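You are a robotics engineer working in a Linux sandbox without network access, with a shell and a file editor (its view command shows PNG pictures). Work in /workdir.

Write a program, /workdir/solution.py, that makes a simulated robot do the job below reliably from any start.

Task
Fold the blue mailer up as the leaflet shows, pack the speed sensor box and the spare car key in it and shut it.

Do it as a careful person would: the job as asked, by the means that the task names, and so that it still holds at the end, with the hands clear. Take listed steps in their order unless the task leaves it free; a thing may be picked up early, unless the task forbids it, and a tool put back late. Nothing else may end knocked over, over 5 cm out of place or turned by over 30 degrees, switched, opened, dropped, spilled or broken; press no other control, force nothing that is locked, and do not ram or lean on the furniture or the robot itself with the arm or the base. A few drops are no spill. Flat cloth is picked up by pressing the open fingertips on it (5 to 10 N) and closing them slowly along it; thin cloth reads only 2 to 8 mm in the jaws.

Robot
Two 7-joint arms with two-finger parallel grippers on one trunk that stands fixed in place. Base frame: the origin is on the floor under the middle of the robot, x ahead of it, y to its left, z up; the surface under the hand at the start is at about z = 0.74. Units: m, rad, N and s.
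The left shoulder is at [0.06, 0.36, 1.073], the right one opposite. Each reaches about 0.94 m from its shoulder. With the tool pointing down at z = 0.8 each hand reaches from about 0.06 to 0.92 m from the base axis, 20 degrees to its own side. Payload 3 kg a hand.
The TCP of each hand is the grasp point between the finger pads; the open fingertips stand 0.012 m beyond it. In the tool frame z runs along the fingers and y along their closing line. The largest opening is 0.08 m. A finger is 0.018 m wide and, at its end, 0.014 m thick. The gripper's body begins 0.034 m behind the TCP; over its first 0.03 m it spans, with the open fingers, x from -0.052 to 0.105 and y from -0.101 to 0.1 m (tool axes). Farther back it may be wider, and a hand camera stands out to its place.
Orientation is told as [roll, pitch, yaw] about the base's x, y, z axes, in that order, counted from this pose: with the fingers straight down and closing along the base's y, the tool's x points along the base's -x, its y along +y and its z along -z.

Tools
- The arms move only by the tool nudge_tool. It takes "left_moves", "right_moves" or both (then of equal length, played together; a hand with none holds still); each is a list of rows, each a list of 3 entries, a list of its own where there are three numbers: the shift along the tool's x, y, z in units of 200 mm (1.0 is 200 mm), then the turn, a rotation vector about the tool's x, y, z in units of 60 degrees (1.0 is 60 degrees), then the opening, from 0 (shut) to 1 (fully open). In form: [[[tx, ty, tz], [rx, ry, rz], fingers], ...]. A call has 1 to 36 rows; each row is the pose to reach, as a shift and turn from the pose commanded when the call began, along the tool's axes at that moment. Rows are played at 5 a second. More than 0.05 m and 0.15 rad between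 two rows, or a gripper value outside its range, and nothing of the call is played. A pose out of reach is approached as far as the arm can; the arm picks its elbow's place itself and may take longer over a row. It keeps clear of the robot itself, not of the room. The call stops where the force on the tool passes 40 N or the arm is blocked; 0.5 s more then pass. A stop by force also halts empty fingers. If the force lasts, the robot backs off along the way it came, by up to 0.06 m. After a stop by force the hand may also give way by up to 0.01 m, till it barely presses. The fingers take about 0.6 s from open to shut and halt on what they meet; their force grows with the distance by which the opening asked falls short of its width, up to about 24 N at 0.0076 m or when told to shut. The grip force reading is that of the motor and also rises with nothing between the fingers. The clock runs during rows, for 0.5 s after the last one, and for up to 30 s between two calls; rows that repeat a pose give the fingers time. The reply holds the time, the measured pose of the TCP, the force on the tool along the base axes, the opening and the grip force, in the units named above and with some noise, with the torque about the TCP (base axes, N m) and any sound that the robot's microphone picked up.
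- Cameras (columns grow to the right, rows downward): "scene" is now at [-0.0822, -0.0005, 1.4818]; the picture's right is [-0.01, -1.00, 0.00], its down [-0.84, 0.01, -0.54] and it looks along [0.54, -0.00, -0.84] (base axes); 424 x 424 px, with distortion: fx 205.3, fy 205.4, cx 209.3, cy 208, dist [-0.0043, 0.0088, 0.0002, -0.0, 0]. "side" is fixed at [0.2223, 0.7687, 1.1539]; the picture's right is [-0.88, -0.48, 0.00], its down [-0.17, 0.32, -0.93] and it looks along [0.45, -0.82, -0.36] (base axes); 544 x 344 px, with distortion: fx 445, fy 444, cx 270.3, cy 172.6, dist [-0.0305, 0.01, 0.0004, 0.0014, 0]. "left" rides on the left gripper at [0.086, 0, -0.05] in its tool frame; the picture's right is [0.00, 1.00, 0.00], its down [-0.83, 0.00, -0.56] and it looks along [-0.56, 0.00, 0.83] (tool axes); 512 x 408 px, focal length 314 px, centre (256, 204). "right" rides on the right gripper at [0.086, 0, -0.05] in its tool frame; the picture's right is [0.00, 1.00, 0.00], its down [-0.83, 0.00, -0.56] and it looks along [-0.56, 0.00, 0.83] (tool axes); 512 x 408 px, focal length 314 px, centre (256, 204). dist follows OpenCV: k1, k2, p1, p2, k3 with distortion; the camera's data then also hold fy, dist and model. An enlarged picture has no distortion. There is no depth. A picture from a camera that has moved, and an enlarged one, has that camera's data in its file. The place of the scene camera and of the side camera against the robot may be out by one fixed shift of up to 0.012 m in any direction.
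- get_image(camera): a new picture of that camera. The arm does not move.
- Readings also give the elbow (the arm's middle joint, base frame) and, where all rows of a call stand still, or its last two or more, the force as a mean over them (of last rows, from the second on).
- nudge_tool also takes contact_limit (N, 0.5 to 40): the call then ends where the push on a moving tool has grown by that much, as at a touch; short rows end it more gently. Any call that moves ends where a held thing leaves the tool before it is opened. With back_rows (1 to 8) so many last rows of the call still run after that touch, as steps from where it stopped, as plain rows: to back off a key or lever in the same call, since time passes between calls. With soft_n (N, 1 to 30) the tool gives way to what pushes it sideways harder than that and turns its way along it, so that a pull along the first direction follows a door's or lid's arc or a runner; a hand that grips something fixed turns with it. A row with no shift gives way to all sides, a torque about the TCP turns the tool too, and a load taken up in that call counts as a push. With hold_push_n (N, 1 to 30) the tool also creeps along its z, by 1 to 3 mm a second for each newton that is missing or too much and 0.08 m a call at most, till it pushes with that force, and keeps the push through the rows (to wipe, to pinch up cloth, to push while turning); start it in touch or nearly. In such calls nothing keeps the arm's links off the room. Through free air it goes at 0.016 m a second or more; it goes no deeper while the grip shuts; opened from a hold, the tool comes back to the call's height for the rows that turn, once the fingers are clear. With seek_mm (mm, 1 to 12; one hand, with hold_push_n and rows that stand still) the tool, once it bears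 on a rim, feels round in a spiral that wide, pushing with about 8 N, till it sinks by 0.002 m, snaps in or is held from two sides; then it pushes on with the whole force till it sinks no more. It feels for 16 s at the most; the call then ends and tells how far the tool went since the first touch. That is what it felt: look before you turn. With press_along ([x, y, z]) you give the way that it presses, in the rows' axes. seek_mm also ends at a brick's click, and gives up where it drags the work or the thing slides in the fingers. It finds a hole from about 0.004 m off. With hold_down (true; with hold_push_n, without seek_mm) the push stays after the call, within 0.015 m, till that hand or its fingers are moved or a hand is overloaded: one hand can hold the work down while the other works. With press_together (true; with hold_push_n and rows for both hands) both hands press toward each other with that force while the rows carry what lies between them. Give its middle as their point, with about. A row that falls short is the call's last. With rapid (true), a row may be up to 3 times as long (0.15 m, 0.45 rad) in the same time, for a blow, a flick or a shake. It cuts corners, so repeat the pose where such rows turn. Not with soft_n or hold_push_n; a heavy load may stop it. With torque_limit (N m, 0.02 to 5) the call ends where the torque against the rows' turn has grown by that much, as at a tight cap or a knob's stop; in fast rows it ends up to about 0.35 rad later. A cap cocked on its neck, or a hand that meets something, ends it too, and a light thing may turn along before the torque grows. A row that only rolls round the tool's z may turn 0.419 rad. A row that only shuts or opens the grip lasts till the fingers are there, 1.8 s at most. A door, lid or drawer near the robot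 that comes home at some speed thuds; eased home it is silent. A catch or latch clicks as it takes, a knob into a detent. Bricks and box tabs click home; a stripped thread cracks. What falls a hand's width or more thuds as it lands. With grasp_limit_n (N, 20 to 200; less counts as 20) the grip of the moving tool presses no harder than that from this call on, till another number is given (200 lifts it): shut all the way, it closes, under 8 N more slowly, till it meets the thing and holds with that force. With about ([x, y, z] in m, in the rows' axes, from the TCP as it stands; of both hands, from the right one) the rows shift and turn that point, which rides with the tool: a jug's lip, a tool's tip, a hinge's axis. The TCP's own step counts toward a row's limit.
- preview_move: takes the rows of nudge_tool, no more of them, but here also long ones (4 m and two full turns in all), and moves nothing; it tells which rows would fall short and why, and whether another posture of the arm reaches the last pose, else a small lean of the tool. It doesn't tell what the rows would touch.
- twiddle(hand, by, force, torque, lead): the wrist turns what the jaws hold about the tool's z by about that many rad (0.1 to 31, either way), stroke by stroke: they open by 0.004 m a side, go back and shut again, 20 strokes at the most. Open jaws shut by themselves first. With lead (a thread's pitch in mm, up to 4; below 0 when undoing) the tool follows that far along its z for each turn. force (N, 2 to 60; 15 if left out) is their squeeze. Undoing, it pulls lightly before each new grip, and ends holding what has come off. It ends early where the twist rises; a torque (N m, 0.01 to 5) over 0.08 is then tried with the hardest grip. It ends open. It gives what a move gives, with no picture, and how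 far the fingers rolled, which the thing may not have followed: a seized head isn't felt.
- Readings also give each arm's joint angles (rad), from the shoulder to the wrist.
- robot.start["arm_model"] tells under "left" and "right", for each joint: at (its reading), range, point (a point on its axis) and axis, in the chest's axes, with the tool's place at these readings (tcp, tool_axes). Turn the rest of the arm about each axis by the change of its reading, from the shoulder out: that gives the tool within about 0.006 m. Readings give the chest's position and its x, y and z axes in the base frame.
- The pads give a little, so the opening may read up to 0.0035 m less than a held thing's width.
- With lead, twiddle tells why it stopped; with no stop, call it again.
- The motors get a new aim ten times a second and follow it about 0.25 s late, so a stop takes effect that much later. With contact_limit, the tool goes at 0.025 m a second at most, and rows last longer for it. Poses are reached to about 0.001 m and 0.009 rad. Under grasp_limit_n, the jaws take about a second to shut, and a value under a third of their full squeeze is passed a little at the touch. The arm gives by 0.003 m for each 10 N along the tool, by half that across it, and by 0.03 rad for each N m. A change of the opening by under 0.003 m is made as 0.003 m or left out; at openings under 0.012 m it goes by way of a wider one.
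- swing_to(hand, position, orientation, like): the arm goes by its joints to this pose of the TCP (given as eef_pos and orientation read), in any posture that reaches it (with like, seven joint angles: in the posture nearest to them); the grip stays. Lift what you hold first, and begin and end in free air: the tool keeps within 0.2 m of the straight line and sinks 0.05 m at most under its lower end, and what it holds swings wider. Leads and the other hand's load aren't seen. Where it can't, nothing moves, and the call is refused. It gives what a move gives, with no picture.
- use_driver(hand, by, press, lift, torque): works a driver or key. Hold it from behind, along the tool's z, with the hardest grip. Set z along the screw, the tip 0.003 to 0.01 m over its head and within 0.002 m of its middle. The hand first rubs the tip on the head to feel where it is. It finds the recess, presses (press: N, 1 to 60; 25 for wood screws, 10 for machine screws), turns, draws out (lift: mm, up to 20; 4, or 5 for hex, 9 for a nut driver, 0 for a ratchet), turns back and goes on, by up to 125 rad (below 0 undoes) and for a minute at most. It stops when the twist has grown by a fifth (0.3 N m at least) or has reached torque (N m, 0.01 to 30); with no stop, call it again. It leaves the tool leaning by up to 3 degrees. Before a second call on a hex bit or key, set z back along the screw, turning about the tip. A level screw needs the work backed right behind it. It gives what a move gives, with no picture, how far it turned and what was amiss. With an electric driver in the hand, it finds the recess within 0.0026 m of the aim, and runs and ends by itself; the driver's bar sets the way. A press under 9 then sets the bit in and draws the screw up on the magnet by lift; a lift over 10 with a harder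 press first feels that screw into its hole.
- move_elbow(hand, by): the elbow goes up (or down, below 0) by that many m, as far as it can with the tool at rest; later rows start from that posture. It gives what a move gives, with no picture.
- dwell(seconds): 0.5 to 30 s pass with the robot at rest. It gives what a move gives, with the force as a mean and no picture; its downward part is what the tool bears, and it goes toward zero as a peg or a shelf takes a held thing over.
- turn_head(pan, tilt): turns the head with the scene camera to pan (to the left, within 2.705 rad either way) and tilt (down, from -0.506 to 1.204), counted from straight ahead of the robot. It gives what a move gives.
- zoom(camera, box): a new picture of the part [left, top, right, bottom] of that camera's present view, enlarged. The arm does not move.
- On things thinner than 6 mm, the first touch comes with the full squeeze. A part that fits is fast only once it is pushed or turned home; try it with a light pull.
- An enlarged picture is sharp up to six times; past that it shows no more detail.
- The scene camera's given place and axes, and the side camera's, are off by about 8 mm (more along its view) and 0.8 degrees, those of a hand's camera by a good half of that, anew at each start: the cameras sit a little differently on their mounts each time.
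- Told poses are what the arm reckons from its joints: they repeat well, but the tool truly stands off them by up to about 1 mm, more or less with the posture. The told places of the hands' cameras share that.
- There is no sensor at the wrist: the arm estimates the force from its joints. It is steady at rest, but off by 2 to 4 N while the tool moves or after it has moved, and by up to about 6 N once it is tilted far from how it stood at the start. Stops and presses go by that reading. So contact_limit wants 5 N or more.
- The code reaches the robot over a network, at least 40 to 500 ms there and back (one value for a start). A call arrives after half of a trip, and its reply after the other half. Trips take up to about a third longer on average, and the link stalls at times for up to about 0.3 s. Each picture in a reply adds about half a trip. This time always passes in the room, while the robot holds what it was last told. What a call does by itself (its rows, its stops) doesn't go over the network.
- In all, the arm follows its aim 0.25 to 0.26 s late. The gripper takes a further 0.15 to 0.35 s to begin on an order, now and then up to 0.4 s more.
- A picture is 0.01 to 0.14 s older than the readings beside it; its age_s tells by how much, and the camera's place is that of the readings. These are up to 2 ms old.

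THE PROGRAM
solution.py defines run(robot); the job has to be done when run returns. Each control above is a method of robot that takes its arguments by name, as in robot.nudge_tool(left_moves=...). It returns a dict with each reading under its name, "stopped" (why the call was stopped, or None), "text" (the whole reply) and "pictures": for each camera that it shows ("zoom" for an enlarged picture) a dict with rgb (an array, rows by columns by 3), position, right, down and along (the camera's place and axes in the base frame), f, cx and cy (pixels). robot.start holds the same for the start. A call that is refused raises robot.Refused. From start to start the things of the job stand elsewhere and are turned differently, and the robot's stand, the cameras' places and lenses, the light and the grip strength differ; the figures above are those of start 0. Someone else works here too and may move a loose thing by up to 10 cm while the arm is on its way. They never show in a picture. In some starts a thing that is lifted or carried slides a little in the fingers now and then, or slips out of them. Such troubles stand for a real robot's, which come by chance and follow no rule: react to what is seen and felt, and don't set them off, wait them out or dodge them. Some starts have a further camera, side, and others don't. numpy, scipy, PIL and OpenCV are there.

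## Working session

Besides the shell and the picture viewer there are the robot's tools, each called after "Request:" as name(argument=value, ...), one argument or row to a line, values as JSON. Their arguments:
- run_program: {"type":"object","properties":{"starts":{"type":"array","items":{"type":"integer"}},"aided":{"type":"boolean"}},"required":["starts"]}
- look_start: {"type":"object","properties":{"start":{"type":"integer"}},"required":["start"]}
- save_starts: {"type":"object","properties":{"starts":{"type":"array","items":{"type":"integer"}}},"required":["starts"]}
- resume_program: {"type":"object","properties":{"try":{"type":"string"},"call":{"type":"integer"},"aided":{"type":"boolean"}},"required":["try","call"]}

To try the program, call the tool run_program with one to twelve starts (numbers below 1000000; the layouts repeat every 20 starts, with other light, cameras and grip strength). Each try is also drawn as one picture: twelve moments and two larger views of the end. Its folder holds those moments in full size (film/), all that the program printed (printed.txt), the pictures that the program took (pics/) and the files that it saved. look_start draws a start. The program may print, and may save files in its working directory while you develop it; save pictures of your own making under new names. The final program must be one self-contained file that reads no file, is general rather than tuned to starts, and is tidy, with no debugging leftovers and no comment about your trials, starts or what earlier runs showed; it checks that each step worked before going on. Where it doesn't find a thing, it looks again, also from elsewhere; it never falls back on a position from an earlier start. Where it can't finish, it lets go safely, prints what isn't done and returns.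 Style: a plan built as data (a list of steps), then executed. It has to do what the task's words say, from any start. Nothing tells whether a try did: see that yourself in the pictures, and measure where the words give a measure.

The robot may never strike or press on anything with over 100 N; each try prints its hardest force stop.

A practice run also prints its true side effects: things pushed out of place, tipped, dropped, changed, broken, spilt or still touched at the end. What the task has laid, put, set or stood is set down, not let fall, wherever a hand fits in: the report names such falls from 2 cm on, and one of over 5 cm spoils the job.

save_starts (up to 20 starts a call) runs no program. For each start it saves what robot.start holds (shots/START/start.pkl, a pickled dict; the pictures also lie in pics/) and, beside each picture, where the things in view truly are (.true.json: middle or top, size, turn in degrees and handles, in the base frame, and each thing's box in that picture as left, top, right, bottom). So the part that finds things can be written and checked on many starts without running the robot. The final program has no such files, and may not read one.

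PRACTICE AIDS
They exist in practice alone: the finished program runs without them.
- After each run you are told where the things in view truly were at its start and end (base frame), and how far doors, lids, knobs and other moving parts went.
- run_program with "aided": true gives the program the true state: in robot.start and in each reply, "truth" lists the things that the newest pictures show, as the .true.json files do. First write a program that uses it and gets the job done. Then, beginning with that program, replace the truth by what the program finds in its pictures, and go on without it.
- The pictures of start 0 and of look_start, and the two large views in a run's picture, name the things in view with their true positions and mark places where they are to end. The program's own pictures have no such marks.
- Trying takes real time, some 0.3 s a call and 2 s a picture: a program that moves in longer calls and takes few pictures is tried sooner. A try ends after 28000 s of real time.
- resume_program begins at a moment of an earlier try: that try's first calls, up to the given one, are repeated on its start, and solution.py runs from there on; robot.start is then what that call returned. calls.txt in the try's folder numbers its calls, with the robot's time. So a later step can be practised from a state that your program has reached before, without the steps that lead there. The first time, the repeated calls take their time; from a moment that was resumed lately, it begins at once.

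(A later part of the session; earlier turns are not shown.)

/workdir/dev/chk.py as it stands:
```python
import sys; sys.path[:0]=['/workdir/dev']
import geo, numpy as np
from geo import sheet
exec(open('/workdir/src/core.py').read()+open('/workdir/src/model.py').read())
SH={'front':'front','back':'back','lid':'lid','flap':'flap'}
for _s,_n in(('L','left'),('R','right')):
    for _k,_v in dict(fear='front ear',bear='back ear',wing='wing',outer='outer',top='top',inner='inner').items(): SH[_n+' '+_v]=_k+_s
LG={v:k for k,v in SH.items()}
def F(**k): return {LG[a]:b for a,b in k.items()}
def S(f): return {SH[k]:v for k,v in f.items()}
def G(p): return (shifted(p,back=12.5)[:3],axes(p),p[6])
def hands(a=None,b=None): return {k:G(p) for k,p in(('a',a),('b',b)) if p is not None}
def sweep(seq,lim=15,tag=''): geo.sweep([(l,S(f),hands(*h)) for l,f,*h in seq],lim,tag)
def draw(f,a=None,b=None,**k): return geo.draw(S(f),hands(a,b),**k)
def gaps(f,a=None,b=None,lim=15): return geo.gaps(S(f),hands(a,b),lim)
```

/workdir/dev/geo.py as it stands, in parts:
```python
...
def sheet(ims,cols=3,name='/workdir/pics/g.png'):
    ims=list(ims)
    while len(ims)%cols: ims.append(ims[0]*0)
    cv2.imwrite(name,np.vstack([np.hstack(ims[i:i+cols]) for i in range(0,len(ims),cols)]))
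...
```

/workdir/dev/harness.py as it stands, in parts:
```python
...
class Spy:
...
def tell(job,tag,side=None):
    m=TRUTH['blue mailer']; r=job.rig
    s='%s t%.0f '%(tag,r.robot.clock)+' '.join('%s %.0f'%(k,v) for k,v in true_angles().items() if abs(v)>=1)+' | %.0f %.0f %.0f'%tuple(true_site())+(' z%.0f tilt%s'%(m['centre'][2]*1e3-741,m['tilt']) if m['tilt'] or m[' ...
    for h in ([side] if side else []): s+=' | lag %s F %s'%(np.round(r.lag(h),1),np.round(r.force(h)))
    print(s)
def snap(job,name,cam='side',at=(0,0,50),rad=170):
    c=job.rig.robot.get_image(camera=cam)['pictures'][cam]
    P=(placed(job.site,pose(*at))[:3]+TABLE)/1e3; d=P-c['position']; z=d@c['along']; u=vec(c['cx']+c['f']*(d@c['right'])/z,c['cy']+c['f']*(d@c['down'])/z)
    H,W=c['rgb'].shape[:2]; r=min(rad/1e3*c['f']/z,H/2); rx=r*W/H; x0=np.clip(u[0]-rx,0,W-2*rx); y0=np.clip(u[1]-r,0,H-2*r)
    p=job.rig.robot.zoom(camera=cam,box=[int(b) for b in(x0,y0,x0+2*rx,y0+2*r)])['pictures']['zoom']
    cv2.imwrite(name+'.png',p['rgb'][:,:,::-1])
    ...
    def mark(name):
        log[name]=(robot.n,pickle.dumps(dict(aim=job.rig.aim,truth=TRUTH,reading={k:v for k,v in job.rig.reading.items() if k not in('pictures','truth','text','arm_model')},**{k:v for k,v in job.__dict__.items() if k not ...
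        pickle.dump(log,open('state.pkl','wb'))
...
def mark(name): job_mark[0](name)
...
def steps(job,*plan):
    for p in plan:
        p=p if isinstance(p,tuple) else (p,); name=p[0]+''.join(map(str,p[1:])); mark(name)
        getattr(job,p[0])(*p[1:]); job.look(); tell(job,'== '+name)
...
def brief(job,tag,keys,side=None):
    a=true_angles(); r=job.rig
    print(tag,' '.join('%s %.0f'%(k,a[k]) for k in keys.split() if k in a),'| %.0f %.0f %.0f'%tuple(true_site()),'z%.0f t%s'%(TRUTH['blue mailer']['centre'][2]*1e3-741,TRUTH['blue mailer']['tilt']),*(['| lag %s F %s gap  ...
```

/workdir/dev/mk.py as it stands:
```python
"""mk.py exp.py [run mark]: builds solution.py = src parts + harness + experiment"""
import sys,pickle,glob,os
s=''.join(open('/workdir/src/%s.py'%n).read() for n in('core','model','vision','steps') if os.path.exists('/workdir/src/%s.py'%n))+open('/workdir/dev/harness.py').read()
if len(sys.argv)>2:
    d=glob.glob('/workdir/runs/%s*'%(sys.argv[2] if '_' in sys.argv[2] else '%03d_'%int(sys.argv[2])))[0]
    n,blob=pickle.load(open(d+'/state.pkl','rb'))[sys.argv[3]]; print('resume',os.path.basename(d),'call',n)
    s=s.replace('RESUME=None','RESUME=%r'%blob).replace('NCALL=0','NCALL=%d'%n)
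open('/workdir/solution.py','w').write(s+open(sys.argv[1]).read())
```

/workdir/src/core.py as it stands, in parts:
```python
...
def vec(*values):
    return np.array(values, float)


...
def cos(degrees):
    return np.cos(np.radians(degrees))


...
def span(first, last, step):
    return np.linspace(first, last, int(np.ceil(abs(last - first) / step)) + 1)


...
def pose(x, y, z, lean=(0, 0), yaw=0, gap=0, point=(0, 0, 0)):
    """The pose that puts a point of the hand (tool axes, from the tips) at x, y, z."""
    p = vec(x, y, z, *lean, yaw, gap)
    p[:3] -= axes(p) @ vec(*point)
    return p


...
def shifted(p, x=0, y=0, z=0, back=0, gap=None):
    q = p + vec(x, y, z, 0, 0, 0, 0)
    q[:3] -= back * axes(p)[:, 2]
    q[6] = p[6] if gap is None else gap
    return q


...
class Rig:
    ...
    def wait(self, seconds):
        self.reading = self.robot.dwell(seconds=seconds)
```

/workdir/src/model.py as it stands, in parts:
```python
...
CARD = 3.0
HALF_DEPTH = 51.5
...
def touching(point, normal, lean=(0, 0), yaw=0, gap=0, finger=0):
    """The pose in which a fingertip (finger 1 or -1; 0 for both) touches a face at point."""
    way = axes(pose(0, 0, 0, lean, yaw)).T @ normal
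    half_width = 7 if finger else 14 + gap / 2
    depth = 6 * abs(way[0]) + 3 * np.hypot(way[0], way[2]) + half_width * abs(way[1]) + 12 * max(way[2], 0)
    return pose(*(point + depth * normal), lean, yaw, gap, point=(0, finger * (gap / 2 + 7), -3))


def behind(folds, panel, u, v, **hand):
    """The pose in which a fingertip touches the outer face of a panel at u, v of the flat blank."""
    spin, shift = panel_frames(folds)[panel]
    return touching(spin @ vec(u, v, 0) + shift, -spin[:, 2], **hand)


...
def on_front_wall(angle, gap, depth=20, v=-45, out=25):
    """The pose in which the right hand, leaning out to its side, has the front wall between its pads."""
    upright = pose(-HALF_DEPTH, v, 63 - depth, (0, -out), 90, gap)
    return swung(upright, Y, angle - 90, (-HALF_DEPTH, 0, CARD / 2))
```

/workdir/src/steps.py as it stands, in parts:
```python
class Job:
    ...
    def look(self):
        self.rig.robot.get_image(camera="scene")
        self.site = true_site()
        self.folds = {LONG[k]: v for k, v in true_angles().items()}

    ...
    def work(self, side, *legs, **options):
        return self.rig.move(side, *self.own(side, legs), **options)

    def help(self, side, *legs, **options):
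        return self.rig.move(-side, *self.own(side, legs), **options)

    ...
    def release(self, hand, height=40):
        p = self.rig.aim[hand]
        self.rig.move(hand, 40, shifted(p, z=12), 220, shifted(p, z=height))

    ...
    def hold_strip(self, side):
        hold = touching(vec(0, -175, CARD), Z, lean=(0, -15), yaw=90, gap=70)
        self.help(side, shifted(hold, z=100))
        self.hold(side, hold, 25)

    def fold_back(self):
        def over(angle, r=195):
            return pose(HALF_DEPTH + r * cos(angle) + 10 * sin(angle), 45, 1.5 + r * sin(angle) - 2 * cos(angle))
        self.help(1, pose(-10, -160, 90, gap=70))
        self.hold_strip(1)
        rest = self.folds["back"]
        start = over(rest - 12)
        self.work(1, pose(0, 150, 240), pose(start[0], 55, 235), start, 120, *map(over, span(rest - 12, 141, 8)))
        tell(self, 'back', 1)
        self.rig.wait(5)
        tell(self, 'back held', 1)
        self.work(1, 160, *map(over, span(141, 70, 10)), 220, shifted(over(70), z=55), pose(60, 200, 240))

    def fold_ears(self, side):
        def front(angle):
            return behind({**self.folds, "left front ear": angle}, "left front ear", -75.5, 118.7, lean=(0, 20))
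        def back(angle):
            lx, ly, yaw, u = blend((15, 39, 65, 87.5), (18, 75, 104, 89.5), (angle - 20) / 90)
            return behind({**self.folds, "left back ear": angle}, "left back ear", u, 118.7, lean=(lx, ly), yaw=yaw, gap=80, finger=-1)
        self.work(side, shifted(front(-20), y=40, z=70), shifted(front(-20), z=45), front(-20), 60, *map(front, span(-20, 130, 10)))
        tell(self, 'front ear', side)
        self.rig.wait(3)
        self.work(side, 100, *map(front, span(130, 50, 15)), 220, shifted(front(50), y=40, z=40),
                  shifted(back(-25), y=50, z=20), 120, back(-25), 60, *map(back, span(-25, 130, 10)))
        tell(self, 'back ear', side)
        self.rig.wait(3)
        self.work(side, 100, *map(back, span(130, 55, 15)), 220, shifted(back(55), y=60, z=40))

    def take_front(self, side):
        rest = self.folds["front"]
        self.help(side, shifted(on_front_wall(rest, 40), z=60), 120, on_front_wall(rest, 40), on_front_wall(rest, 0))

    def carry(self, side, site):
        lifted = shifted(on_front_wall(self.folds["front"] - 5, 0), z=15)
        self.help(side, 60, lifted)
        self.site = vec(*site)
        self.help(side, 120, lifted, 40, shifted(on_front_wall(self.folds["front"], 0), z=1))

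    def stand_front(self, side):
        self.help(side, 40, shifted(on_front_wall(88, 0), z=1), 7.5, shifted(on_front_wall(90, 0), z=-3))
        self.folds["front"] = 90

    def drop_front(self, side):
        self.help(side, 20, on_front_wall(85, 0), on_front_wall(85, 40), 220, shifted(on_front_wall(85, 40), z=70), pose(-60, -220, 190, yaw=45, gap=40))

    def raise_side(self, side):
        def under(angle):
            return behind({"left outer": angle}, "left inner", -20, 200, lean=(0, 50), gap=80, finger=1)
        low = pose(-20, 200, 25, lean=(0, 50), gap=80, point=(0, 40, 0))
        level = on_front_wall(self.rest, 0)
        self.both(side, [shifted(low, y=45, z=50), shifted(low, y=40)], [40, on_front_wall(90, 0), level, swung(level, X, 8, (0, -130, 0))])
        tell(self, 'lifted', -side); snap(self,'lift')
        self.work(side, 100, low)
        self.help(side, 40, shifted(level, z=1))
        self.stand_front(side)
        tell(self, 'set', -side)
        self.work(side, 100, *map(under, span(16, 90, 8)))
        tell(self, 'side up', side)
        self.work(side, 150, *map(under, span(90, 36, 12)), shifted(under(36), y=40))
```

Request:
resume_program(
  try="031_start17",
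  call=98,
  aided=true,
)

```text
start 17: the program ran to its end; ended at 264 s after 27 calls; force stops 0; side effects: pp mailer front is still touched; picture: runs/034_start17/film.png
truly, at the start (base frame, m): blue mailer middle [0.588, 0.063, 0.741], turned -89.0 degrees; speed sensor box middle [0.503, 0.408, 0.75], turned 7.0 degrees; blue mailer inside top [0.592, 0.063, 0.743], turned -89.0 degrees; spare car key middle [0.597, -0.227, 0.748], turned -106.0 degrees; blue mailer right inner wall middle [0.59, -0.123, 0.741], turned to -0.0 degrees (shut 90.0, open 0.0); blue mailer right wall top middle [0.589, -0.09, 0.741], turned to -0.0 degrees (shut 90.0, open 0.0); blue mailer right outer wall middle [0.589, -0.056, 0.741], turned to -0.0 degrees (shut 90.0, open 0.0); blue mailer right front ear middle [0.508, -0.046, 0.741], turned to -0.0 degrees (shut 90.0, open 0.0); blue mailer right back ear middle [0.669, -0.044, 0.741], turned to 0.0 degrees (shut 90.0, open 0.0); blue mailer left inner wall middle [0.585, 0.248, 0.741], turned to -0.0 degrees (shut 90.0, open 0.0); blue mailer front wall middle [0.506, 0.062, 0.741], turned to 0.0 degrees (shut 90.0, open 0.0); blue mailer left wall top middle [0.586, 0.215, 0.741], turned to -0.0 degrees (shut 90.0, open 0.0); blue mailer right lid wing middle [0.751, -0.035, 0.741], turned to 0.0 degrees (shut 90.0, open 0.0); blue mailer back wall middle [0.67, 0.064, 0.741], turned to -0.0 degrees (shut 90.0, open 0.0); blue mailer left outer wall middle [0.586, 0.182, 0.741], turned to -0.0 degrees (shut 90.0, open 0.0); blue mailer left front ear middle [0.506, 0.169, 0.741], turned to -0.0 degrees (shut 90.0, open 0.0)
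truly, at the end (base frame, m): blue mailer middle [0.575, 0.004, 0.743], turned -90.0 degrees; speed sensor box middle [0.503, 0.408, 0.75], turned 7.0 degrees; blue mailer inside top [0.579, 0.004, 0.744], turned -90.0 degrees; spare car key middle [0.624, -0.235, 0.748], turned -132.0 degrees; blue mailer left front ear middle [0.546, 0.095, 0.772], turned to 73.0 degrees (shut 90.0, open 0.0); blue mailer front wall middle [0.525, 0.004, 0.774], turned to 91.5 degrees (shut 90.0, open 0.0); blue mailer left outer wall middle [0.575, 0.123, 0.743], turned to 0.6 degrees (shut 90.0, open 0.0); blue mailer left back ear middle [0.619, 0.095, 0.777], turned to 74.1 degrees (shut 90.0, open 0.0); blue mailer left wall top middle [0.575, 0.157, 0.743], turned to 1.1 degrees (shut 90.0, open 0.0); blue mailer back wall middle [0.64, 0.004, 0.769], turned to 65.6 degrees (shut 90.0, open 0.0); blue mailer right wall top middle [0.576, -0.123, 0.794], turned to 36.5 degrees (shut 90.0, open 0.0); blue mailer right front ear middle [0.547, -0.082, 0.772], turned to 87.5 degrees (shut 90.0, open 0.0); blue mailer right inner wall middle [0.576, -0.095, 0.806], turned to 73.7 degrees (shut 90.0, open 0.0); blue mailer right lid wing middle [0.66, -0.095, 0.846], turned to 0.0 degrees (shut 90.0, open 0.0); blue mailer left inner wall middle [0.575, 0.19, 0.745], turned to 0.9 degrees (shut 90.0, open 0.0); blue mailer left lid wing middle [0.66, 0.103, 0.846], turned to 0.0 degrees (shut 90.0, open 0.0)
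truly, parts that move: blue mailer right inner wall turns from 90 (shut) to 0 (open) degrees: -0 at the start, -0 to 123.9 on the way, 73.7 at the end; blue mailer right wall top turns from 90 (shut) to 0 (open) degrees: -0 at the start, -0 to 60.5 on the way, 36.5 at the end; blue mailer right outer wall turns from 90 (shut) to 0 (open) degrees: -0 at the start, -0 to 90.5 on the way, 88.5 at the end; blue mailer right front ear turns from 90 (shut) to 0 (open) degrees: -0 at the start, -0 to 89.9 on the way, 87.5 at the end; blue mailer right back ear turns from 90 (shut) to 0 (open) degrees: 0 at the start, 0 to 90 on the way, 88.7 at the end; blue mailer left inner wall turns from 90 (shut) to 0 (open) degrees: -0 at the start, -0 to 0.9 on the way, 0.9 at the end; blue mailer front wall turns from 90 (shut) to 0 (open) degrees: 0 at the start, 0 to 91.5 on the way, 91.5 at the end; blue mailer left wall top turns from 90 (shut) to 0 (open) degrees: -0 at the start, -0 to 1.3 on the way, 1.1 at the end
loose front 89 back 68 lid 0 fearR 90 bearR 90 outerR 90 topR 49 innerR 121 | 573 3 0 z1 t0 | lag [-0.4  0.5  1. ] F [-3.  3.  5.] gap 15.0
front free front 81 back 67 lid 0 fearR 90 bearR 90 outerR 90 topR 48 innerR 121 | 574 1 0 z1 t0 | lag [ 0.6 -1.4  0.6] F [-1. -1.  0.] gap 15.0
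back up front 81 back 67 lid 34 fearR 90 bearR 90 outerR 90 topR 49 innerR 121 | 572 1 2 z3 t2 | lag [ 0.6  0.6 -0.9] F [ 2. -1. -0.] gap 2.4
press21 front 81 back 67 lid 35 fearR 90 bearR 90 outerR 90 topR 49 innerR 121 | 571 2 2 z2 t2 | lag [ 0.6 -0.6  4.9] F [-7. -4. 10.] gap 15.4
press18 front 81 back 67 lid 35 fearR 90 bearR 90 outerR 90 topR 49 innerR 121 | 571 2 2 z2 t1 | lag [ 1.6 -0.5  6. ] F [-5. -4. 11.] gap 15.4
press15 front 81 back 67 lid 36 fearR 90 bearR 90 outerR 90 topR 48 innerR 122 | 571 2 2 z2 t1 | lag [ 2.3 -0.2  7.5] F [-4. -3. 15.] gap 16.1
pinch front 81 back 67 lid 36 fearR 90 bearR 90 outerR 90 topR 49 innerR 124 | 571 3 2 z2 t1 | lag [ 2.1 -1.1  6.9] F [-7. -5. 16.] gap 12.9
back free front 81 back 66 lid 17 fearR 90 bearR 90 outerR 90 topR 57 innerR 123 | 572 4 0 z2 t1 | lag [ 0.6 -1.3  0.7] F [-3. -2. -1.] gap 8.8
front up front 81 back 66 lid 17 fearR 90 bearR 90 outerR 90 topR 55 innerR 123 | 578 2 -3 z2 t2 | lag [-1.9  0.5  1. ] F [-10.  -1.   2.] gap 5.3
press18 front 81 back 66 lid 17 fearR 90 bearR 90 outerR 90 topR 54 innerR 123 | 578 2 -3 z2 t2 | lag [ 3.9 -3.   4.3] F [ 4. -4.  6.] gap 9.8
press15 front 82 back 66 lid 17 fearR 90 bearR 90 outerR 90 topR 54 innerR 123 | 578 2 -3 z2 t1 | lag [ 3.8 -2.9  7.1] F [ 1. -6. 12.] gap 9.8
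press13 front 82 back 66 lid 17 fearR 90 bearR 90 outerR 90 topR 54 innerR 123 | 579 2 -3 z2 t1 | lag [ 4.  -2.5  8.9] F [-1. -7. 17.] gap 9.8
loose front 91 back 66 lid 17 fearR 90 bearR 90 outerR 90 topR 50 innerR 121 | 575 2 0 z2 t1 | lag [ 3.9 -0.7  9.8] F [-1.  2.  0.] gap 15.0
pinch front 91 back 66 lid 17 fearR 90 bearR 90 outerR 90 topR 56 innerR 123 | 575 3 -1 z2 t1 | lag [ 3.2 -2.2  9.4] F [-2.  3. -1.] gap 8.8
open front 92 back 65 lid 17 fearR 89 bearR 89 outerR 88 topR 47 innerR 106 | 575 4 0 z2 t1 | lag [ 1.1 -1.3  0.8] F [-1. -2.  1.] gap 39.9
off front 92 back 66 lid 17 fearR 88 bearR 89 outerR 88 topR 36 innerR 74 | 575 4 0 z2 t1 | lag [-0.6 -2.  -0.2] F [-0. -1. -2.] gap 39.9
marks {'backfree': 112, 'end': 125}
```

```bash
cd /workdir; cat > /tmp/t2.py <<'E'
exec(open('/workdir/dev/chk.py').read())
def over(angle,r):
    lean=np.interp(angle,(95,135),(0,32))
    return behind({'back':angle},'back',HALF_DEPTH+r,40,lean=(lean,0))
hold = touching(vec(0, -175, CARD), Z, lean=(0, -15), yaw=90, gap=70)
seq=[(a,F(back=a,front=77),over(a,200),hold) for a in range(30,141,10)]+[('r%d'%r,F(back=138,front=77),over(138,r),hold) for r in range(200,49,-15)]+[(a,F(back=a,front=50),over(a,50),hold) for a in range(138,163,6)]
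sweep(seq,20)
sheet([draw(f,a,b,az=90,el=5,c=(20,0,110),scale=0.8) for l,f,a,b in [seq[i] for i in(0,6,11,17,22,-1)]])
E
python3 /tmp/t2.py
```

```text
 a:fin+/flap -10@30; a:fin-/flap -10@30; a:tip+/flap -1@50; a:tip-/flap -1@50; a:tip+/back 0@150; a:tip-/back 0@150; a:tip+/lid 0@r155; a:tip-/lid 0@r155; b:block/wingR 13@130; a:tip+/base 14@162; a:tip-/base 14@162; a:fin+/back 16@162; a:fin-/back 16@162; a:fin+/lid 17@r110; a:fin-/lid 17@r110; a:tip+/table 17@162; a:tip-/table 17@162; a:palm/flap 19@30
```

View /workdir/pics/g.png

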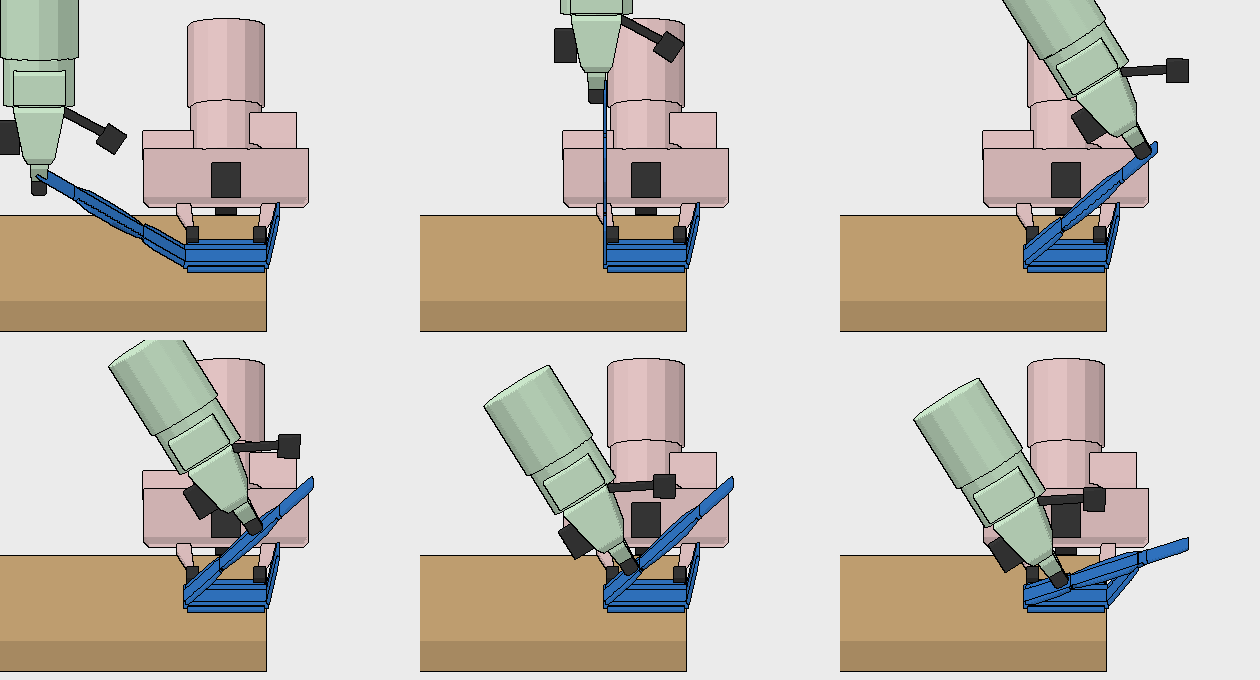

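```bash
cd /workdir; python3 - <<'E'
s=open('src/steps.py').read()
a=s.index('    def fold_back'); b=s.index('    def fold_ears')
s=s[:a]+'''    def fold_back(self):
        def over(angle, r=200):
            return behind({"back": angle}, "back", HALF_DEPTH + r, 40, lean=(np.interp(angle, (95, 135), (0, 32)), 0))
        self.help(1, pose(-10, -160, 90, gap=70))
        self.hold_strip(1)
        rest = self.folds["back"]
        start = shifted(over(rest - 12), x=22)
        self.work(1, pose(0, 150, 240), pose(start[0], 55, 240), start, 120, *map(over, span(rest, 140, 8)), over(137, 50))
        tell(self, 'back', 1)
        for a in (145,150,155,160):
            self.work(1, 20, over(a, 50))
            tell(self, 'back', 1)
        self.rig.wait(5)
        tell(self, 'back held', 1)
        self.work(1, 40, over(130, 50), 160, over(130), *map(over, span(130, 70, 8)), 220, shifted(over(70), z=55), pose(60, 200, 260))

'''+s[b:]
a=s.index('    def carry'); b=s.index('    def stand_front')
s=s[:a]+'''    def carry(self, side, site):
        lifted = shifted(on_front_wall(self.folds["front"] + 5, 0), z=2)
        self.help(side, 60, lifted)
        self.site = vec(*site)
        self.help(side, 80, lifted)

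'''+s[b:]
s=s.replace('on_front_wall(self.rest, 0)','on_front_wall(78, 0)').replace("; snap(self,'lift')","")
s+='''
    def roll_side(self, side):
        def chain(t):
            return {"left outer": min(t, 91), "left top": np.clip(t - 91, 0, 90), "left inner": np.clip(t - 181, 0, 89)}
        def roll(t):
            lean = np.interp(t, (181, 250), (22, 0))
            hand = dict(lean=(0, lean), finger=-1)
            shut = behind(chain(max(t, 181)), "left inner", -4, 196, **hand)
            return behind(chain(t), "left inner", -4, 196, gap=(92 - shut[1]) / cos(lean), **hand)
        self.work(side, shifted(roll(30), y=20, z=20), 100, roll(30))
        for a,b in((30,130),(130,180),(180,210),(210,235),(235,250)):
            self.work(side, 60, *map(roll, span(a, b, 10))); tell(self,'roll%d'%b,side)
'''
open('src/steps.py','w').write(s)
E
cat > dev/x5.py <<'E'
def test(job):
    rig=job.rig; job.look(); K='front back lid fearR bearR outerR topR innerR'
    steps(job,'fold_back')
    job.release(-1,100); job.look()
    mark('take')
    job.take_front(1); job.carry(1,(570,0,0)); job.stand_front(1); tell(job,'stood',-1)
    steps(job,('fold_ears',1))
    job.work(1,pose(0,260,200))
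    job.drop_front(1); job.look(); tell(job,'dropped')
    job.take_front(-1); job.stand_front(-1); s=-1
    steps(job,('fold_ears',-1))
    job.work(s,pose(20,260,130,lean=(0,40),gap=80))
    steps(job,('raise_side',s),('roll_side',s))
    mark('pinch')
    for g in(20,16,12,0):
        job.work(s,30,pose(-4,90-g/2-(5 if g==0 else 0),24,gap=g),pose(-4,90-g/2-(5 if g==0 else 0),24,gap=g)); brief(job,'pinch%d'%g,K,s)
    job.work(s,10,pose(-4,85,16,gap=0)); brief(job,'down',K,s)
    job.work(s,30,pose(-4,85,22,gap=0),pose(-4,78,22,gap=40)); brief(job,'open',K,s)
    job.work(s,100,pose(-4,78,100,gap=40),220,pose(0,200,160,gap=40)); job.look(); tell(job,'off',s); snap(job,'b'); snap(job,'c','scene')
E
python3 dev/mk.py dev/x5.py 26 fold_back
```

```text
resume 026_start17 call 31
```

Request:
resume_program(
  try="026_start17",
  call=31,
  aided=true,
)

```text
start 17: the program ran to its end; ended at 220 s after 58 calls; force stops 1, the hardest at 41 N; side effects: pp mailer front is still touched; pp mailer right front ear is still touched; picture: runs/035_start17/film.png
truly, at the start (base frame, m): blue mailer middle [0.588, 0.063, 0.741], turned -89.0 degrees; speed sensor box middle [0.503, 0.408, 0.75], turned 7.0 degrees; blue mailer inside top [0.592, 0.063, 0.743], turned -89.0 degrees; spare car key middle [0.597, -0.227, 0.748], turned -106.0 degrees; blue mailer right inner wall middle [0.59, -0.123, 0.741], turned to -0.0 degrees (shut 90.0, open 0.0); blue mailer right wall top middle [0.589, -0.09, 0.741], turned to -0.0 degrees (shut 90.0, open 0.0); blue mailer right outer wall middle [0.589, -0.056, 0.741], turned to -0.0 degrees (shut 90.0, open 0.0); blue mailer right front ear middle [0.508, -0.046, 0.741], turned to -0.0 degrees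 (shut 90.0, open 0.0); blue mailer right back ear middle [0.669, -0.044, 0.741], turned to 0.0 degrees (shut 90.0, open 0.0); blue mailer left inner wall middle [0.585, 0.248, 0.741], turned to -0.0 degrees (shut 90.0, open 0.0); blue mailer front wall middle [0.506, 0.062, 0.741], turned to 0.0 degrees (shut 90.0, open 0.0); blue mailer left wall top middle [0.586, 0.215, 0.741], turned to -0.0 degrees (shut 90.0, open 0.0); blue mailer right lid wing middle [0.751, -0.035, 0.741], turned to 0.0 degrees (shut 90.0, open 0.0); blue mailer back wall middle [0.67, 0.064, 0.741], turned to -0.0 degrees (shut 90.0, open 0.0); blue mailer left outer wall middle [0.586, 0.182, 0.741], turned to -0.0 degrees (shut 90.0, open 0.0); blue mailer left front ear middle [0.506, 0.169, 0.741], turned to -0.0 degrees (shut 90.0, open 0.0)
truly, at the end (base frame, m): blue mailer middle [0.574, 0.003, 0.742], turned -89.0 degrees; speed sensor box middle [0.503, 0.408, 0.75], turned 7.0 degrees; blue mailer inside top [0.578, 0.003, 0.743], turned -89.0 degrees; spare car key middle [0.625, -0.239, 0.748], turned -131.0 degrees; blue mailer right front ear middle [0.546, -0.088, 0.77], turned to 75.2 degrees (shut 90.0, open 0.0); blue mailer right back ear middle [0.609, -0.086, 0.774], turned to 78.0 degrees (shut 90.0, open 0.0); blue mailer left front ear middle [0.544, 0.095, 0.77], turned to 72.6 degrees (shut 90.0, open 0.0); blue mailer front wall middle [0.523, 0.003, 0.772], turned to 91.2 degrees (shut 90.0, open 0.0); blue mailer right outer wall middle [0.575, -0.116, 0.744], turned to 4.4 degrees (shut 90.0, open 0.0); blue mailer right lid wing middle [0.644, -0.096, 0.851], turned to 0.0 degrees (shut 90.0, open 0.0); blue mailer right wall top middle [0.576, -0.149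, 0.748], turned to 19.1 degrees (shut 90.0, open 0.0); blue mailer back wall middle [0.63, 0.004, 0.772], turned to 81.3 degrees (shut 90.0, open 0.0); blue mailer left back ear middle [0.609, 0.097, 0.773], turned to 67.0 degrees (shut 90.0, open 0.0); blue mailer left outer wall middle [0.573, 0.122, 0.742], turned to 0.0 degrees (shut 90.0, open 0.0); blue mailer right inner wall middle [0.576, -0.18, 0.76], turned to -1.0 degrees (shut 90.0, open 0.0); blue mailer lid middle [0.643, 0.004, 0.851], turned to -0.6 degrees (shut 90.0, open 0.0)
truly, parts that move: blue mailer right inner wall turns from 90 (shut) to 0 (open) degrees: -0 at the start, -1.1 to 4.9 on the way, -1 at the end; blue mailer right wall top turns from 90 (shut) to 0 (open) degrees: -0 at the start, -0.3 to 19.1 on the way, 19.1 at the end; blue mailer right outer wall turns from 90 (shut) to 0 (open) degrees: -0 at the start, -0 to 9.9 on the way, 4.4 at the end; blue mailer right front ear turns from 90 (shut) to 0 (open) degrees: -0 at the start, -0 to 129.7 on the way, 75.2 at the end; blue mailer right back ear turns from 90 (shut) to 0 (open) degrees: 0 at the start, -36.9 to 138.5 on the way, 78 at the end; blue mailer left inner wall turns from 90 (shut) to 0 (open) degrees: -0 at the start, -0 to -0 on the way, -0 at the end; blue mailer front wall turns from 90 (shut) to 0 (open) degrees: 0 at the start, 0 to 92.8 on the way, 91.2 at the end; blue mailer left wall top turns from 90 (shut) to 0 (open) degrees: -0 at the start, -0 to 1.5 on the way, 1.3 at the end
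rL 119 bearR -17 | 572 -1 0 | lag [ 0.6  0.8 -0.4] F [-3.  1.  2.]
== fold_ears1 t147 front 90 back 74 fearL 73 bearL 67 bearR -17 | 571 -1 0
dropped t155 front 90 back 74 fearL 73 bearL 67 bearR -17 | 571 -1 0
front ear t168 front 90 back 75 fearL 73 bearL 67 fearR 130 bearR -17 | 573 1 1 | lag [-0.3 -0.7  0.4] F [-1. -4. -2.]
back ear t182 front 90 back 86 fearL 73 bearL 67 fearR 74 bearR 138 | 572 1 0 | lag [-0.4 -0.5 -0.1] F [ 2. -3. -3.]
== fold_ears-1 t189 front 90 back 82 fearL 73 bearL 67 fearR 74 bearR 78 | 572 1 0
lifted t194 front 76 back 82 fearL 73 bearL 67 outerL 5 topL 2 fearR 74 bearR 78 | 572 4 0 z17 tilt8 | lag [-0.3 -0.2 -0.3] F [-0. -1. -0.]
set t198 front 90 back 81 fearL 73 bearL 67 topL 1 fearR 74 bearR 78 outerR 10 topR 6 innerR 5 | 573 3 0 | lag [ 0.4 -0.2  2.7] F [-1. -1.  9.]
side up t201 front 89 back 81 fearL 73 bearL 67 topL 1 fearR 74 bearR 78 outerR 10 topR 6 innerR 5 | 574 2 0 | lag [-0.6 -0.5  0.6] F [ 1. -2. -3.]
== raise_side-1 t203 front 89 back 81 fearL 73 bearL 67 topL 1 fearR 74 bearR 78 outerR 5 topR 19 innerR -1 | 574 2 0
roll130 t210 front 90 back 81 fearL 73 bearL 67 topL 1 fearR 74 bearR 78 outerR 5 topR 19 innerR -1 | 574 2 0 | lag [-0.4 -0.3  0.5] F [ 0. -2. -3.]
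roll180 t212 front 90 back 81 fearL 73 bearL 67 topL 1 fearR 75 bearR 78 outerR 5 topR 19 innerR -1 | 573 2 0 | lag [ 0.6 -0.5  3.1] F [ 1. -1.  4.]
roll210 t214 front 92 back 81 fearL 73 bearL 67 topL 1 fearR 74 bearR 78 outerR 1 topR 19 innerR -1 | 572 3 1 | lag [ 3.1 -0.2 10.1] F [-1. -3. 21.]
roll235 t215 front 93 back 81 fearL 73 bearL 67 topL 1 fearR 77 bearR 78 topR 19 innerR -1 | 572 3 1 | lag [ 3.9  1.7 16. ] F [-2. -1. 31.]
roll250 t217 front 93 back 81 fearL 73 bearL 67 topL 1 fearR 78 bearR 78 topR 19 innerR -1 | 572 3 1 | lag [ 4.3  2.2 19. ] F [-2. -1. 37.]
== roll_side-1 t217 front 93 back 81 fearL 73 bearL 67 topL 1 fearR 78 bearR 78 topR 19 innerR -1 | 572 3 1
HALT stopped in row 2 (right hand): the force on the tool passed its limit at 41 N (the readings are from after the stop); the commanded pose is now the measured one
halt t218 front 91 back 81 fearL 73 bearL 67 topL 1 fearR 70 bearR 78 outerR 4 topR 19 innerR -1 | 574 3 1 | lag [2.6 0.1 2.4] F [-1. -2. -1.]
halt t218 front 91 back 81 fearL 73 bearL 67 topL 1 fearR 70 bearR 78 outerR 4 topR 19 innerR -1 | 574 3 1 | lag [0. 0. 0.] F [-1.  0.  1.]
marks {'fold_back': 32, 'take': 46, 'fold_ears1': 50, 'fold_ears-1': 62, 'raise_side-1': 70, 'roll_side-1': 77, 'pinch': 84, 'end': 89}
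```

```bash
cd /workdir; head -14 runs/035_start17/printed.txt
```

```text
back t95 front 77 back 136 lid 1 flap 1 bearL -2 bearR -2 | 457 -1 -2 | lag [ 1.4 -0.1  0.4] F [-0.  2.  3.]
back t96 front 77 back 140 lid 1 flap 1 bearL -6 bearR -6 | 457 -1 -2 | lag [ 3.8 -0.5  3.1] F [4. 1. 8.]
back t98 front 77 back 143 lid 1 flap 1 bearL -12 bearR -12 | 457 -1 -2 | lag [ 4.2 -0.2  4.1] F [ 5. -0. 10.]
back t98 front 77 back 145 lid 1 flap 1 bearL -18 bearR -18 | 456 -1 -2 | lag [ 4.9 -0.4  5.6] F [ 7. -1. 12.]
back t99 front 77 back 148 lid 1 flap 1 bearL -23 bearR -23 | 456 -1 -2 | lag [ 5.6 -0.4  7. ] F [ 6.  0. 18.]
back held t105 front 77 back 151 lid 1 flap 1 bearL -37 bearR -37 | 456 -1 -2 | lag [ 4.1 -0.1  5.1] F [ 3. -0. 16.]
== fold_back t111 front 77 back 89 lid 2 bearL -17 bearR -17 | 456 0 -2
stood t121 front 90 back 85 bearL -17 bearR -17 | 570 1 0 | lag [-0.4 -0.2  3.1] F [-2. -3.  7.]
front ear t127 front 90 back 85 fearL 129 bearL -17 bearR -17 | 571 -1 0 | lag [ 1.   0.2 -0.5] F [-2.  0.  1.]
back ear t140 front 90 back 75 fearL 73 bearL 119 bearR -17 | 572 -1 0 | lag [ 0.6  0.8 -0.4] F [-3.  1.  2.]
== fold_ears1 t147 front 90 back 74 fearL 73 bearL 67 bearR -17 | 571 -1 0
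dropped t155 front 90 back 74 fearL 73 bearL 67 bearR -17 | 571 -1 0
front ear t168 front 90 back 75 fearL 73 bearL 67 fearR 130 bearR -17 | 573 1 1 | lag [-0.3 -0.7  0.4] F [-1. -4. -2.]
back ear t182 front 90 back 86 fearL 73 bearL 67 fearR 74 bearR 138 | 572 1 0 | lag [-0.4 -0.5 -0.1] F [ 2. -3. -3.]
```

View /workdir/runs/035_start17/film.png

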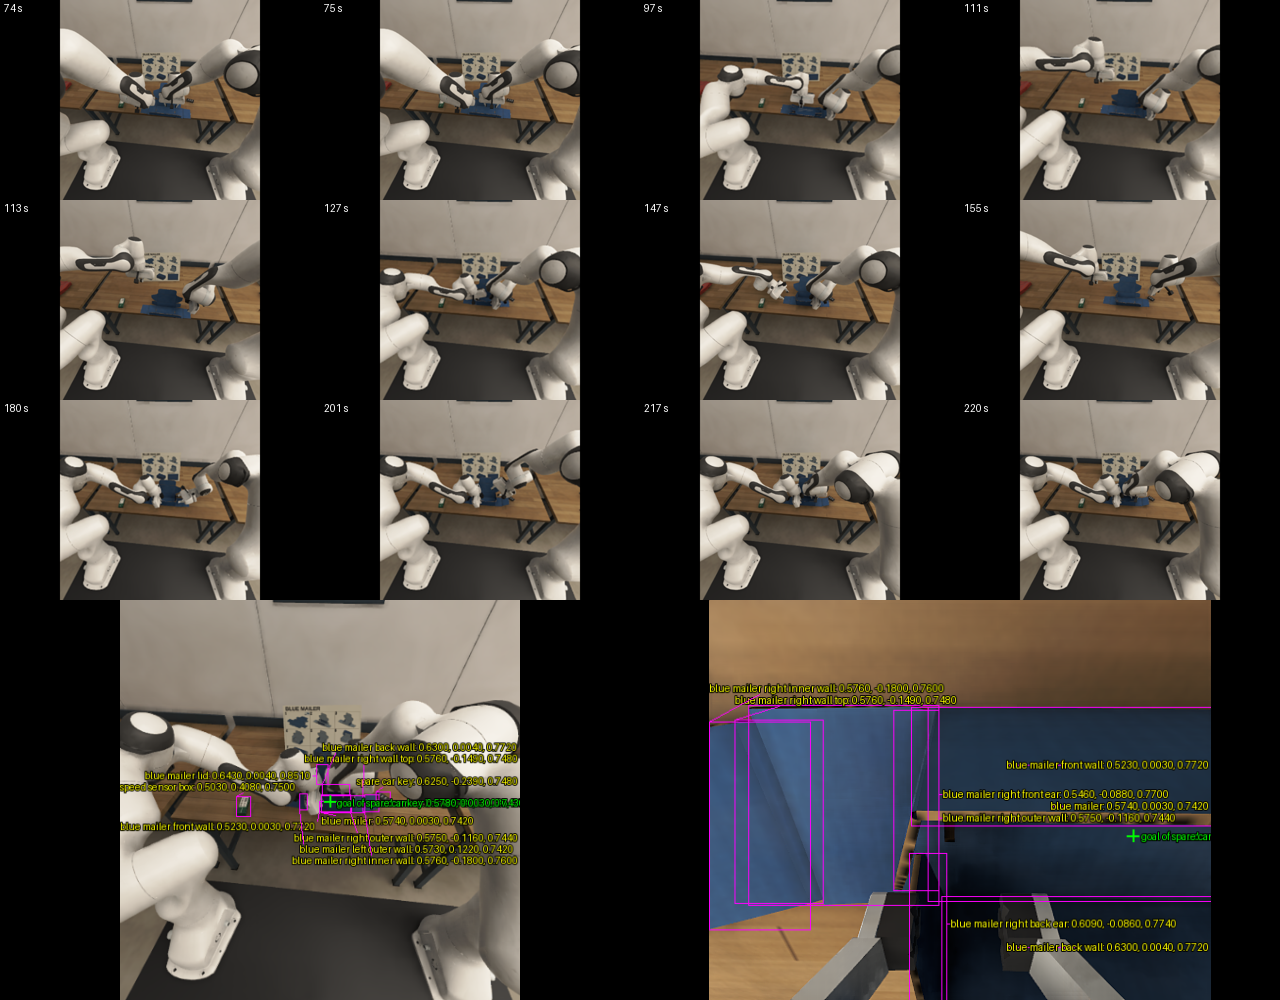

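```bash
cd /workdir
python3 - <<'E'
s=open('src/steps.py').read()
s=s.replace('''        self.help(side, 40, shifted(level, z=1))
        self.stand_front(side)
        tell(self, 'set', -side)
''','''        self.help(side, 40, shifted(level, z=1), 7.5, shifted(level, z=-3))
        tell(self, 'set', -side)
''')
s=s.replace('''        for a,b in((30,130),(130,180),(180,210),(210,235),(235,250)):
''','''        self.work(side, 60, *map(roll, span(30, 95, 10)))
        self.help(side, 20, shifted(on_front_wall(90, 0), z=-3))
        for a,b in((95,130),(130,180),(180,210),(210,235),(235,250)):
''')
open('src/steps.py','w').write(s)
E
cat > dev/x5.py <<'E'
def test(job):
    rig=job.rig; job.look(); K='front back lid fearR bearR outerR topR innerR'; s=-1
    def over(a,r=150): return behind({'back':a},'back',HALF_DEPTH+r,70,lean=(25,25),yaw=-35)
    job.work(s,pose(150,230,170,lean=(25,25),yaw=-35),over(68),60,over(80),over(90)); brief(job,'push',K,s)
    job.work(s,40,over(102)); rig.wait(5); brief(job,'push',K,s)
    job.work(s,30,over(85),100,over(68),220,pose(150,230,170,lean=(25,25),yaw=-35),pose(20,260,130,lean=(0,40),gap=80)); job.look(); brief(job,'free',K,s)
    steps(job,('raise_side',s))
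    if job.folds['right outer']<20: return
    steps(job,('roll_side',s))
    mark('pinch')
    for g in(20,16,12,0):
        job.work(s,30,pose(-4,90-g/2-(5 if g==0 else 0),24,gap=g),pose(-4,90-g/2-(5 if g==0 else 0),24,gap=g)); brief(job,'pinch%d'%g,K,s)
    job.work(s,10,pose(-4,85,16,gap=0)); brief(job,'down',K,s)
    job.work(s,30,pose(-4,85,22,gap=0),pose(-4,78,22,gap=40)); brief(job,'open',K,s)
    job.work(s,100,pose(-4,78,100,gap=40),220,pose(0,200,160,gap=40)); job.look(); tell(job,'off',s); snap(job,'b'); snap(job,'c','scene')
E
python3 dev/mk.py dev/x5.py 35 raise_side-1
```

```text
resume 035_start17 call 70
```

Request:
resume_program(
  try="035_start17",
  call=70,
  aided=true,
)

```text
start 17: the program ran to its end; ended at 251 s after 33 calls; force stops 0; side effects: pp mailer front is still touched; picture: runs/036_start17/film.png
truly, at the start (base frame, m): blue mailer middle [0.588, 0.063, 0.741], turned -89.0 degrees; speed sensor box middle [0.503, 0.408, 0.75], turned 7.0 degrees; blue mailer inside top [0.592, 0.063, 0.743], turned -89.0 degrees; spare car key middle [0.597, -0.227, 0.748], turned -106.0 degrees; blue mailer right inner wall middle [0.59, -0.123, 0.741], turned to -0.0 degrees (shut 90.0, open 0.0); blue mailer right wall top middle [0.589, -0.09, 0.741], turned to -0.0 degrees (shut 90.0, open 0.0); blue mailer right outer wall middle [0.589, -0.056, 0.741], turned to -0.0 degrees (shut 90.0, open 0.0); blue mailer right front ear middle [0.508, -0.046, 0.741], turned to -0.0 degrees (shut 90.0, open 0.0); blue mailer right back ear middle [0.669, -0.044, 0.741], turned to 0.0 degrees (shut 90.0, open 0.0); blue mailer left inner wall middle [0.585, 0.248, 0.741], turned to -0.0 degrees (shut 90.0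, open 0.0); blue mailer front wall middle [0.506, 0.062, 0.741], turned to 0.0 degrees (shut 90.0, open 0.0); blue mailer left wall top middle [0.586, 0.215, 0.741], turned to -0.0 degrees (shut 90.0, open 0.0); blue mailer right lid wing middle [0.751, -0.035, 0.741], turned to 0.0 degrees (shut 90.0, open 0.0); blue mailer back wall middle [0.67, 0.064, 0.741], turned to -0.0 degrees (shut 90.0, open 0.0); blue mailer left outer wall middle [0.586, 0.182, 0.741], turned to -0.0 degrees (shut 90.0, open 0.0); blue mailer left front ear middle [0.506, 0.169, 0.741], turned to -0.0 degrees (shut 90.0, open 0.0)
truly, at the end (base frame, m): blue mailer middle [0.574, 0.004, 0.741], turned -90.0 degrees; speed sensor box middle [0.503, 0.408, 0.75], turned 7.0 degrees; blue mailer inside top [0.578, 0.004, 0.743], turned -90.0 degrees; spare car key middle [0.625, -0.239, 0.748], turned -131.0 degrees; blue mailer left front ear middle [0.544, 0.095, 0.771], turned to 72.6 degrees (shut 90.0, open 0.0); blue mailer front wall middle [0.522, 0.004, 0.772], turned to 89.7 degrees (shut 90.0, open 0.0); blue mailer left back ear middle [0.609, 0.098, 0.773], turned to 67.0 degrees (shut 90.0, open 0.0); blue mailer left outer wall middle [0.574, 0.123, 0.742], turned to 0.8 degrees (shut 90.0, open 0.0); blue mailer back wall middle [0.63, 0.004, 0.772], turned to 81.4 degrees (shut 90.0, open 0.0); blue mailer left wall top middle [0.574, 0.157, 0.743], turned to 1.3 degrees (shut 90.0, open 0.0); blue mailer right lid wing middle [0.641, -0.095, 0.851], turned to 0.0 degrees (shut 90.0, open 0.0); blue mailer right front ear middle [0.545, -0.083, 0.771], turned to 85.9 degrees (shut 90.0, open 0.0); blue mailer lid middle [0.641, 0.004, 0.851], turned to 1.1 degrees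 (shut 90.0, open 0.0); blue mailer right wall top middle [0.574, -0.123, 0.792], turned to 39.2 degrees (shut 90.0, open 0.0); blue mailer left lid wing middle [0.641, 0.103, 0.851], turned to -0.6 degrees (shut 90.0, open 0.0); blue mailer right inner wall middle [0.574, -0.097, 0.809], turned to 63.7 degrees (shut 90.0, open 0.0)
truly, parts that move: blue mailer right inner wall turns from 90 (shut) to 0 (open) degrees: -0 at the start, -0 to 111.3 on the way, 63.7 at the end; blue mailer right wall top turns from 90 (shut) to 0 (open) degrees: -0 at the start, -0.3 to 70.4 on the way, 39.2 at the end; blue mailer right outer wall turns from 90 (shut) to 0 (open) degrees: -0 at the start, -0 to 90.4 on the way, 88.1 at the end; blue mailer right front ear turns from 90 (shut) to 0 (open) degrees: -0 at the start, -0 to 129.7 on the way, 85.9 at the end; blue mailer right back ear turns from 90 (shut) to 0 (open) degrees: 0 at the start, -36.9 to 138.5 on the way, 89 at the end; blue mailer left inner wall turns from 90 (shut) to 0 (open) degrees: -0 at the start, -0 to -0 on the way, -0 at the end; blue mailer front wall turns from 90 (shut) to 0 (open) degrees: 0 at the start, 0 to 89.9 on the way, 89.7 at the end; blue mailer left wall top turns from 90 (shut) to 0 (open) degrees: -0 at the start, -0 to 1.7 on the way, 1.3 at the end
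rL 73 bearL 67 outerL 5 topL 2 fearR 74 bearR 78 | 573 3 0 z17 tilt8 | lag [ 0.3 -0.2 -1. ] F [-2. -2. -1.]
set t216 front 78 back 88 lid 1 fearL 73 bearL 67 topL 1 fearR 74 bearR 78 outerR 10 topR 5 innerR 4 | 573 2 0 | lag [0.7 0.2 2.5] F [ 0. -2.  8.]
side up t219 front 78 back 83 lid 1 fearL 73 bearL 67 topL 1 fearR 87 bearR 78 outerR 82 topR 8 innerR 7 | 573 2 0 | lag [-0.2 -1.4  0.2] F [-1. -2. -2.]
== raise_side-1 t221 front 78 back 83 lid 1 fearL 73 bearL 67 topL 1 fearR 74 bearR 78 outerR 38 topR 1 innerR 1 | 573 2 0
roll130 t231 front 90 back 80 lid 1 fearL 73 bearL 67 topL 1 fearR 90 bearR 90 outerR 90 topR 26 innerR 13 | 574 3 0 | lag [-0.6 -1.   0.3] F [-1. -4. -2.]
roll180 t233 front 90 back 80 lid 1 fearL 73 bearL 67 topL 1 fearR 90 bearR 90 outerR 90 topR 68 innerR 22 | 574 4 0 | lag [-0.8 -1.3  1.3] F [-2. -3.  2.]
roll210 t234 front 90 back 81 lid 1 fearL 73 bearL 67 topL 1 fearR 90 bearR 90 outerR 90 topR 70 innerR 51 | 574 4 0 | lag [-0.7 -0.1  1. ] F [-2. -2.  1.]
roll235 t236 front 90 back 81 lid 1 fearL 73 bearL 67 topL 1 fearR 90 bearR 90 outerR 90 topR 70 innerR 76 | 574 4 0 | lag [-0.6 -0.4  1. ] F [-1. -1.  1.]
roll250 t237 front 90 back 81 lid 1 fearL 73 bearL 67 topL 1 fearR 90 bearR 89 outerR 90 topR 70 innerR 91 | 574 4 0 | lag [-0.7 -0.7  1.1] F [-2. -1.  0.]
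== roll_side-1 t237 front 90 back 81 lid 1 fearL 73 bearL 67 topL 1 fearR 89 bearR 89 outerR 89 topR 69 innerR 91 | 574 4 0
pinch20 front 90 back 81 lid 1 fearR 89 bearR 89 outerR 89 topR 70 innerR 95 | 574 4 0 z0 t0 | lag [-0.5 -1.2  1. ] F [-2. -2.  1.] gap 20.6
pinch16 front 90 back 81 lid 1 fearR 90 bearR 90 outerR 90 topR 69 innerR 105 | 574 4 0 z1 t0 | lag [-0.6 -1.3  0.5] F [-1. -5. -1.] gap 13.6
pinch12 front 90 back 81 lid 1 fearR 90 bearR 90 outerR 90 topR 69 innerR 109 | 574 4 0 z1 t0 | lag [-0.9 -0.8  0.6] F [-1. -2. -1.] gap 10.9
pinch0 front 90 back 81 lid 1 fearR 90 bearR 90 outerR 90 topR 69 innerR 111 | 574 4 0 z1 t0 | lag [-0.8 -0.5  0.6] F [ 0. -1. -0.] gap 9.1
down front 90 back 81 lid 1 fearR 90 bearR 90 outerR 90 topR 69 innerR 111 | 574 4 0 z0 t0 | lag [-0.8 -0.3  8.6] F [-7. -4. 18.] gap 9.1
open front 90 back 81 lid 1 fearR 89 bearR 89 outerR 88 topR 58 innerR 94 | 574 4 0 z0 t0 | lag [-1.  -0.6  0.9] F [-1. -2. -0.] gap 40.3
off t249 front 90 back 81 lid 1 fearL 73 bearL 67 topL 1 fearR 86 bearR 89 outerR 88 topR 39 innerR 64 | 574 4 0 | lag [-0.5 -1.1  0.4] F [-2. -2. -1.]
marks {'raise_side-1': 76, 'roll_side-1': 82, 'pinch': 91, 'end': 103}
```

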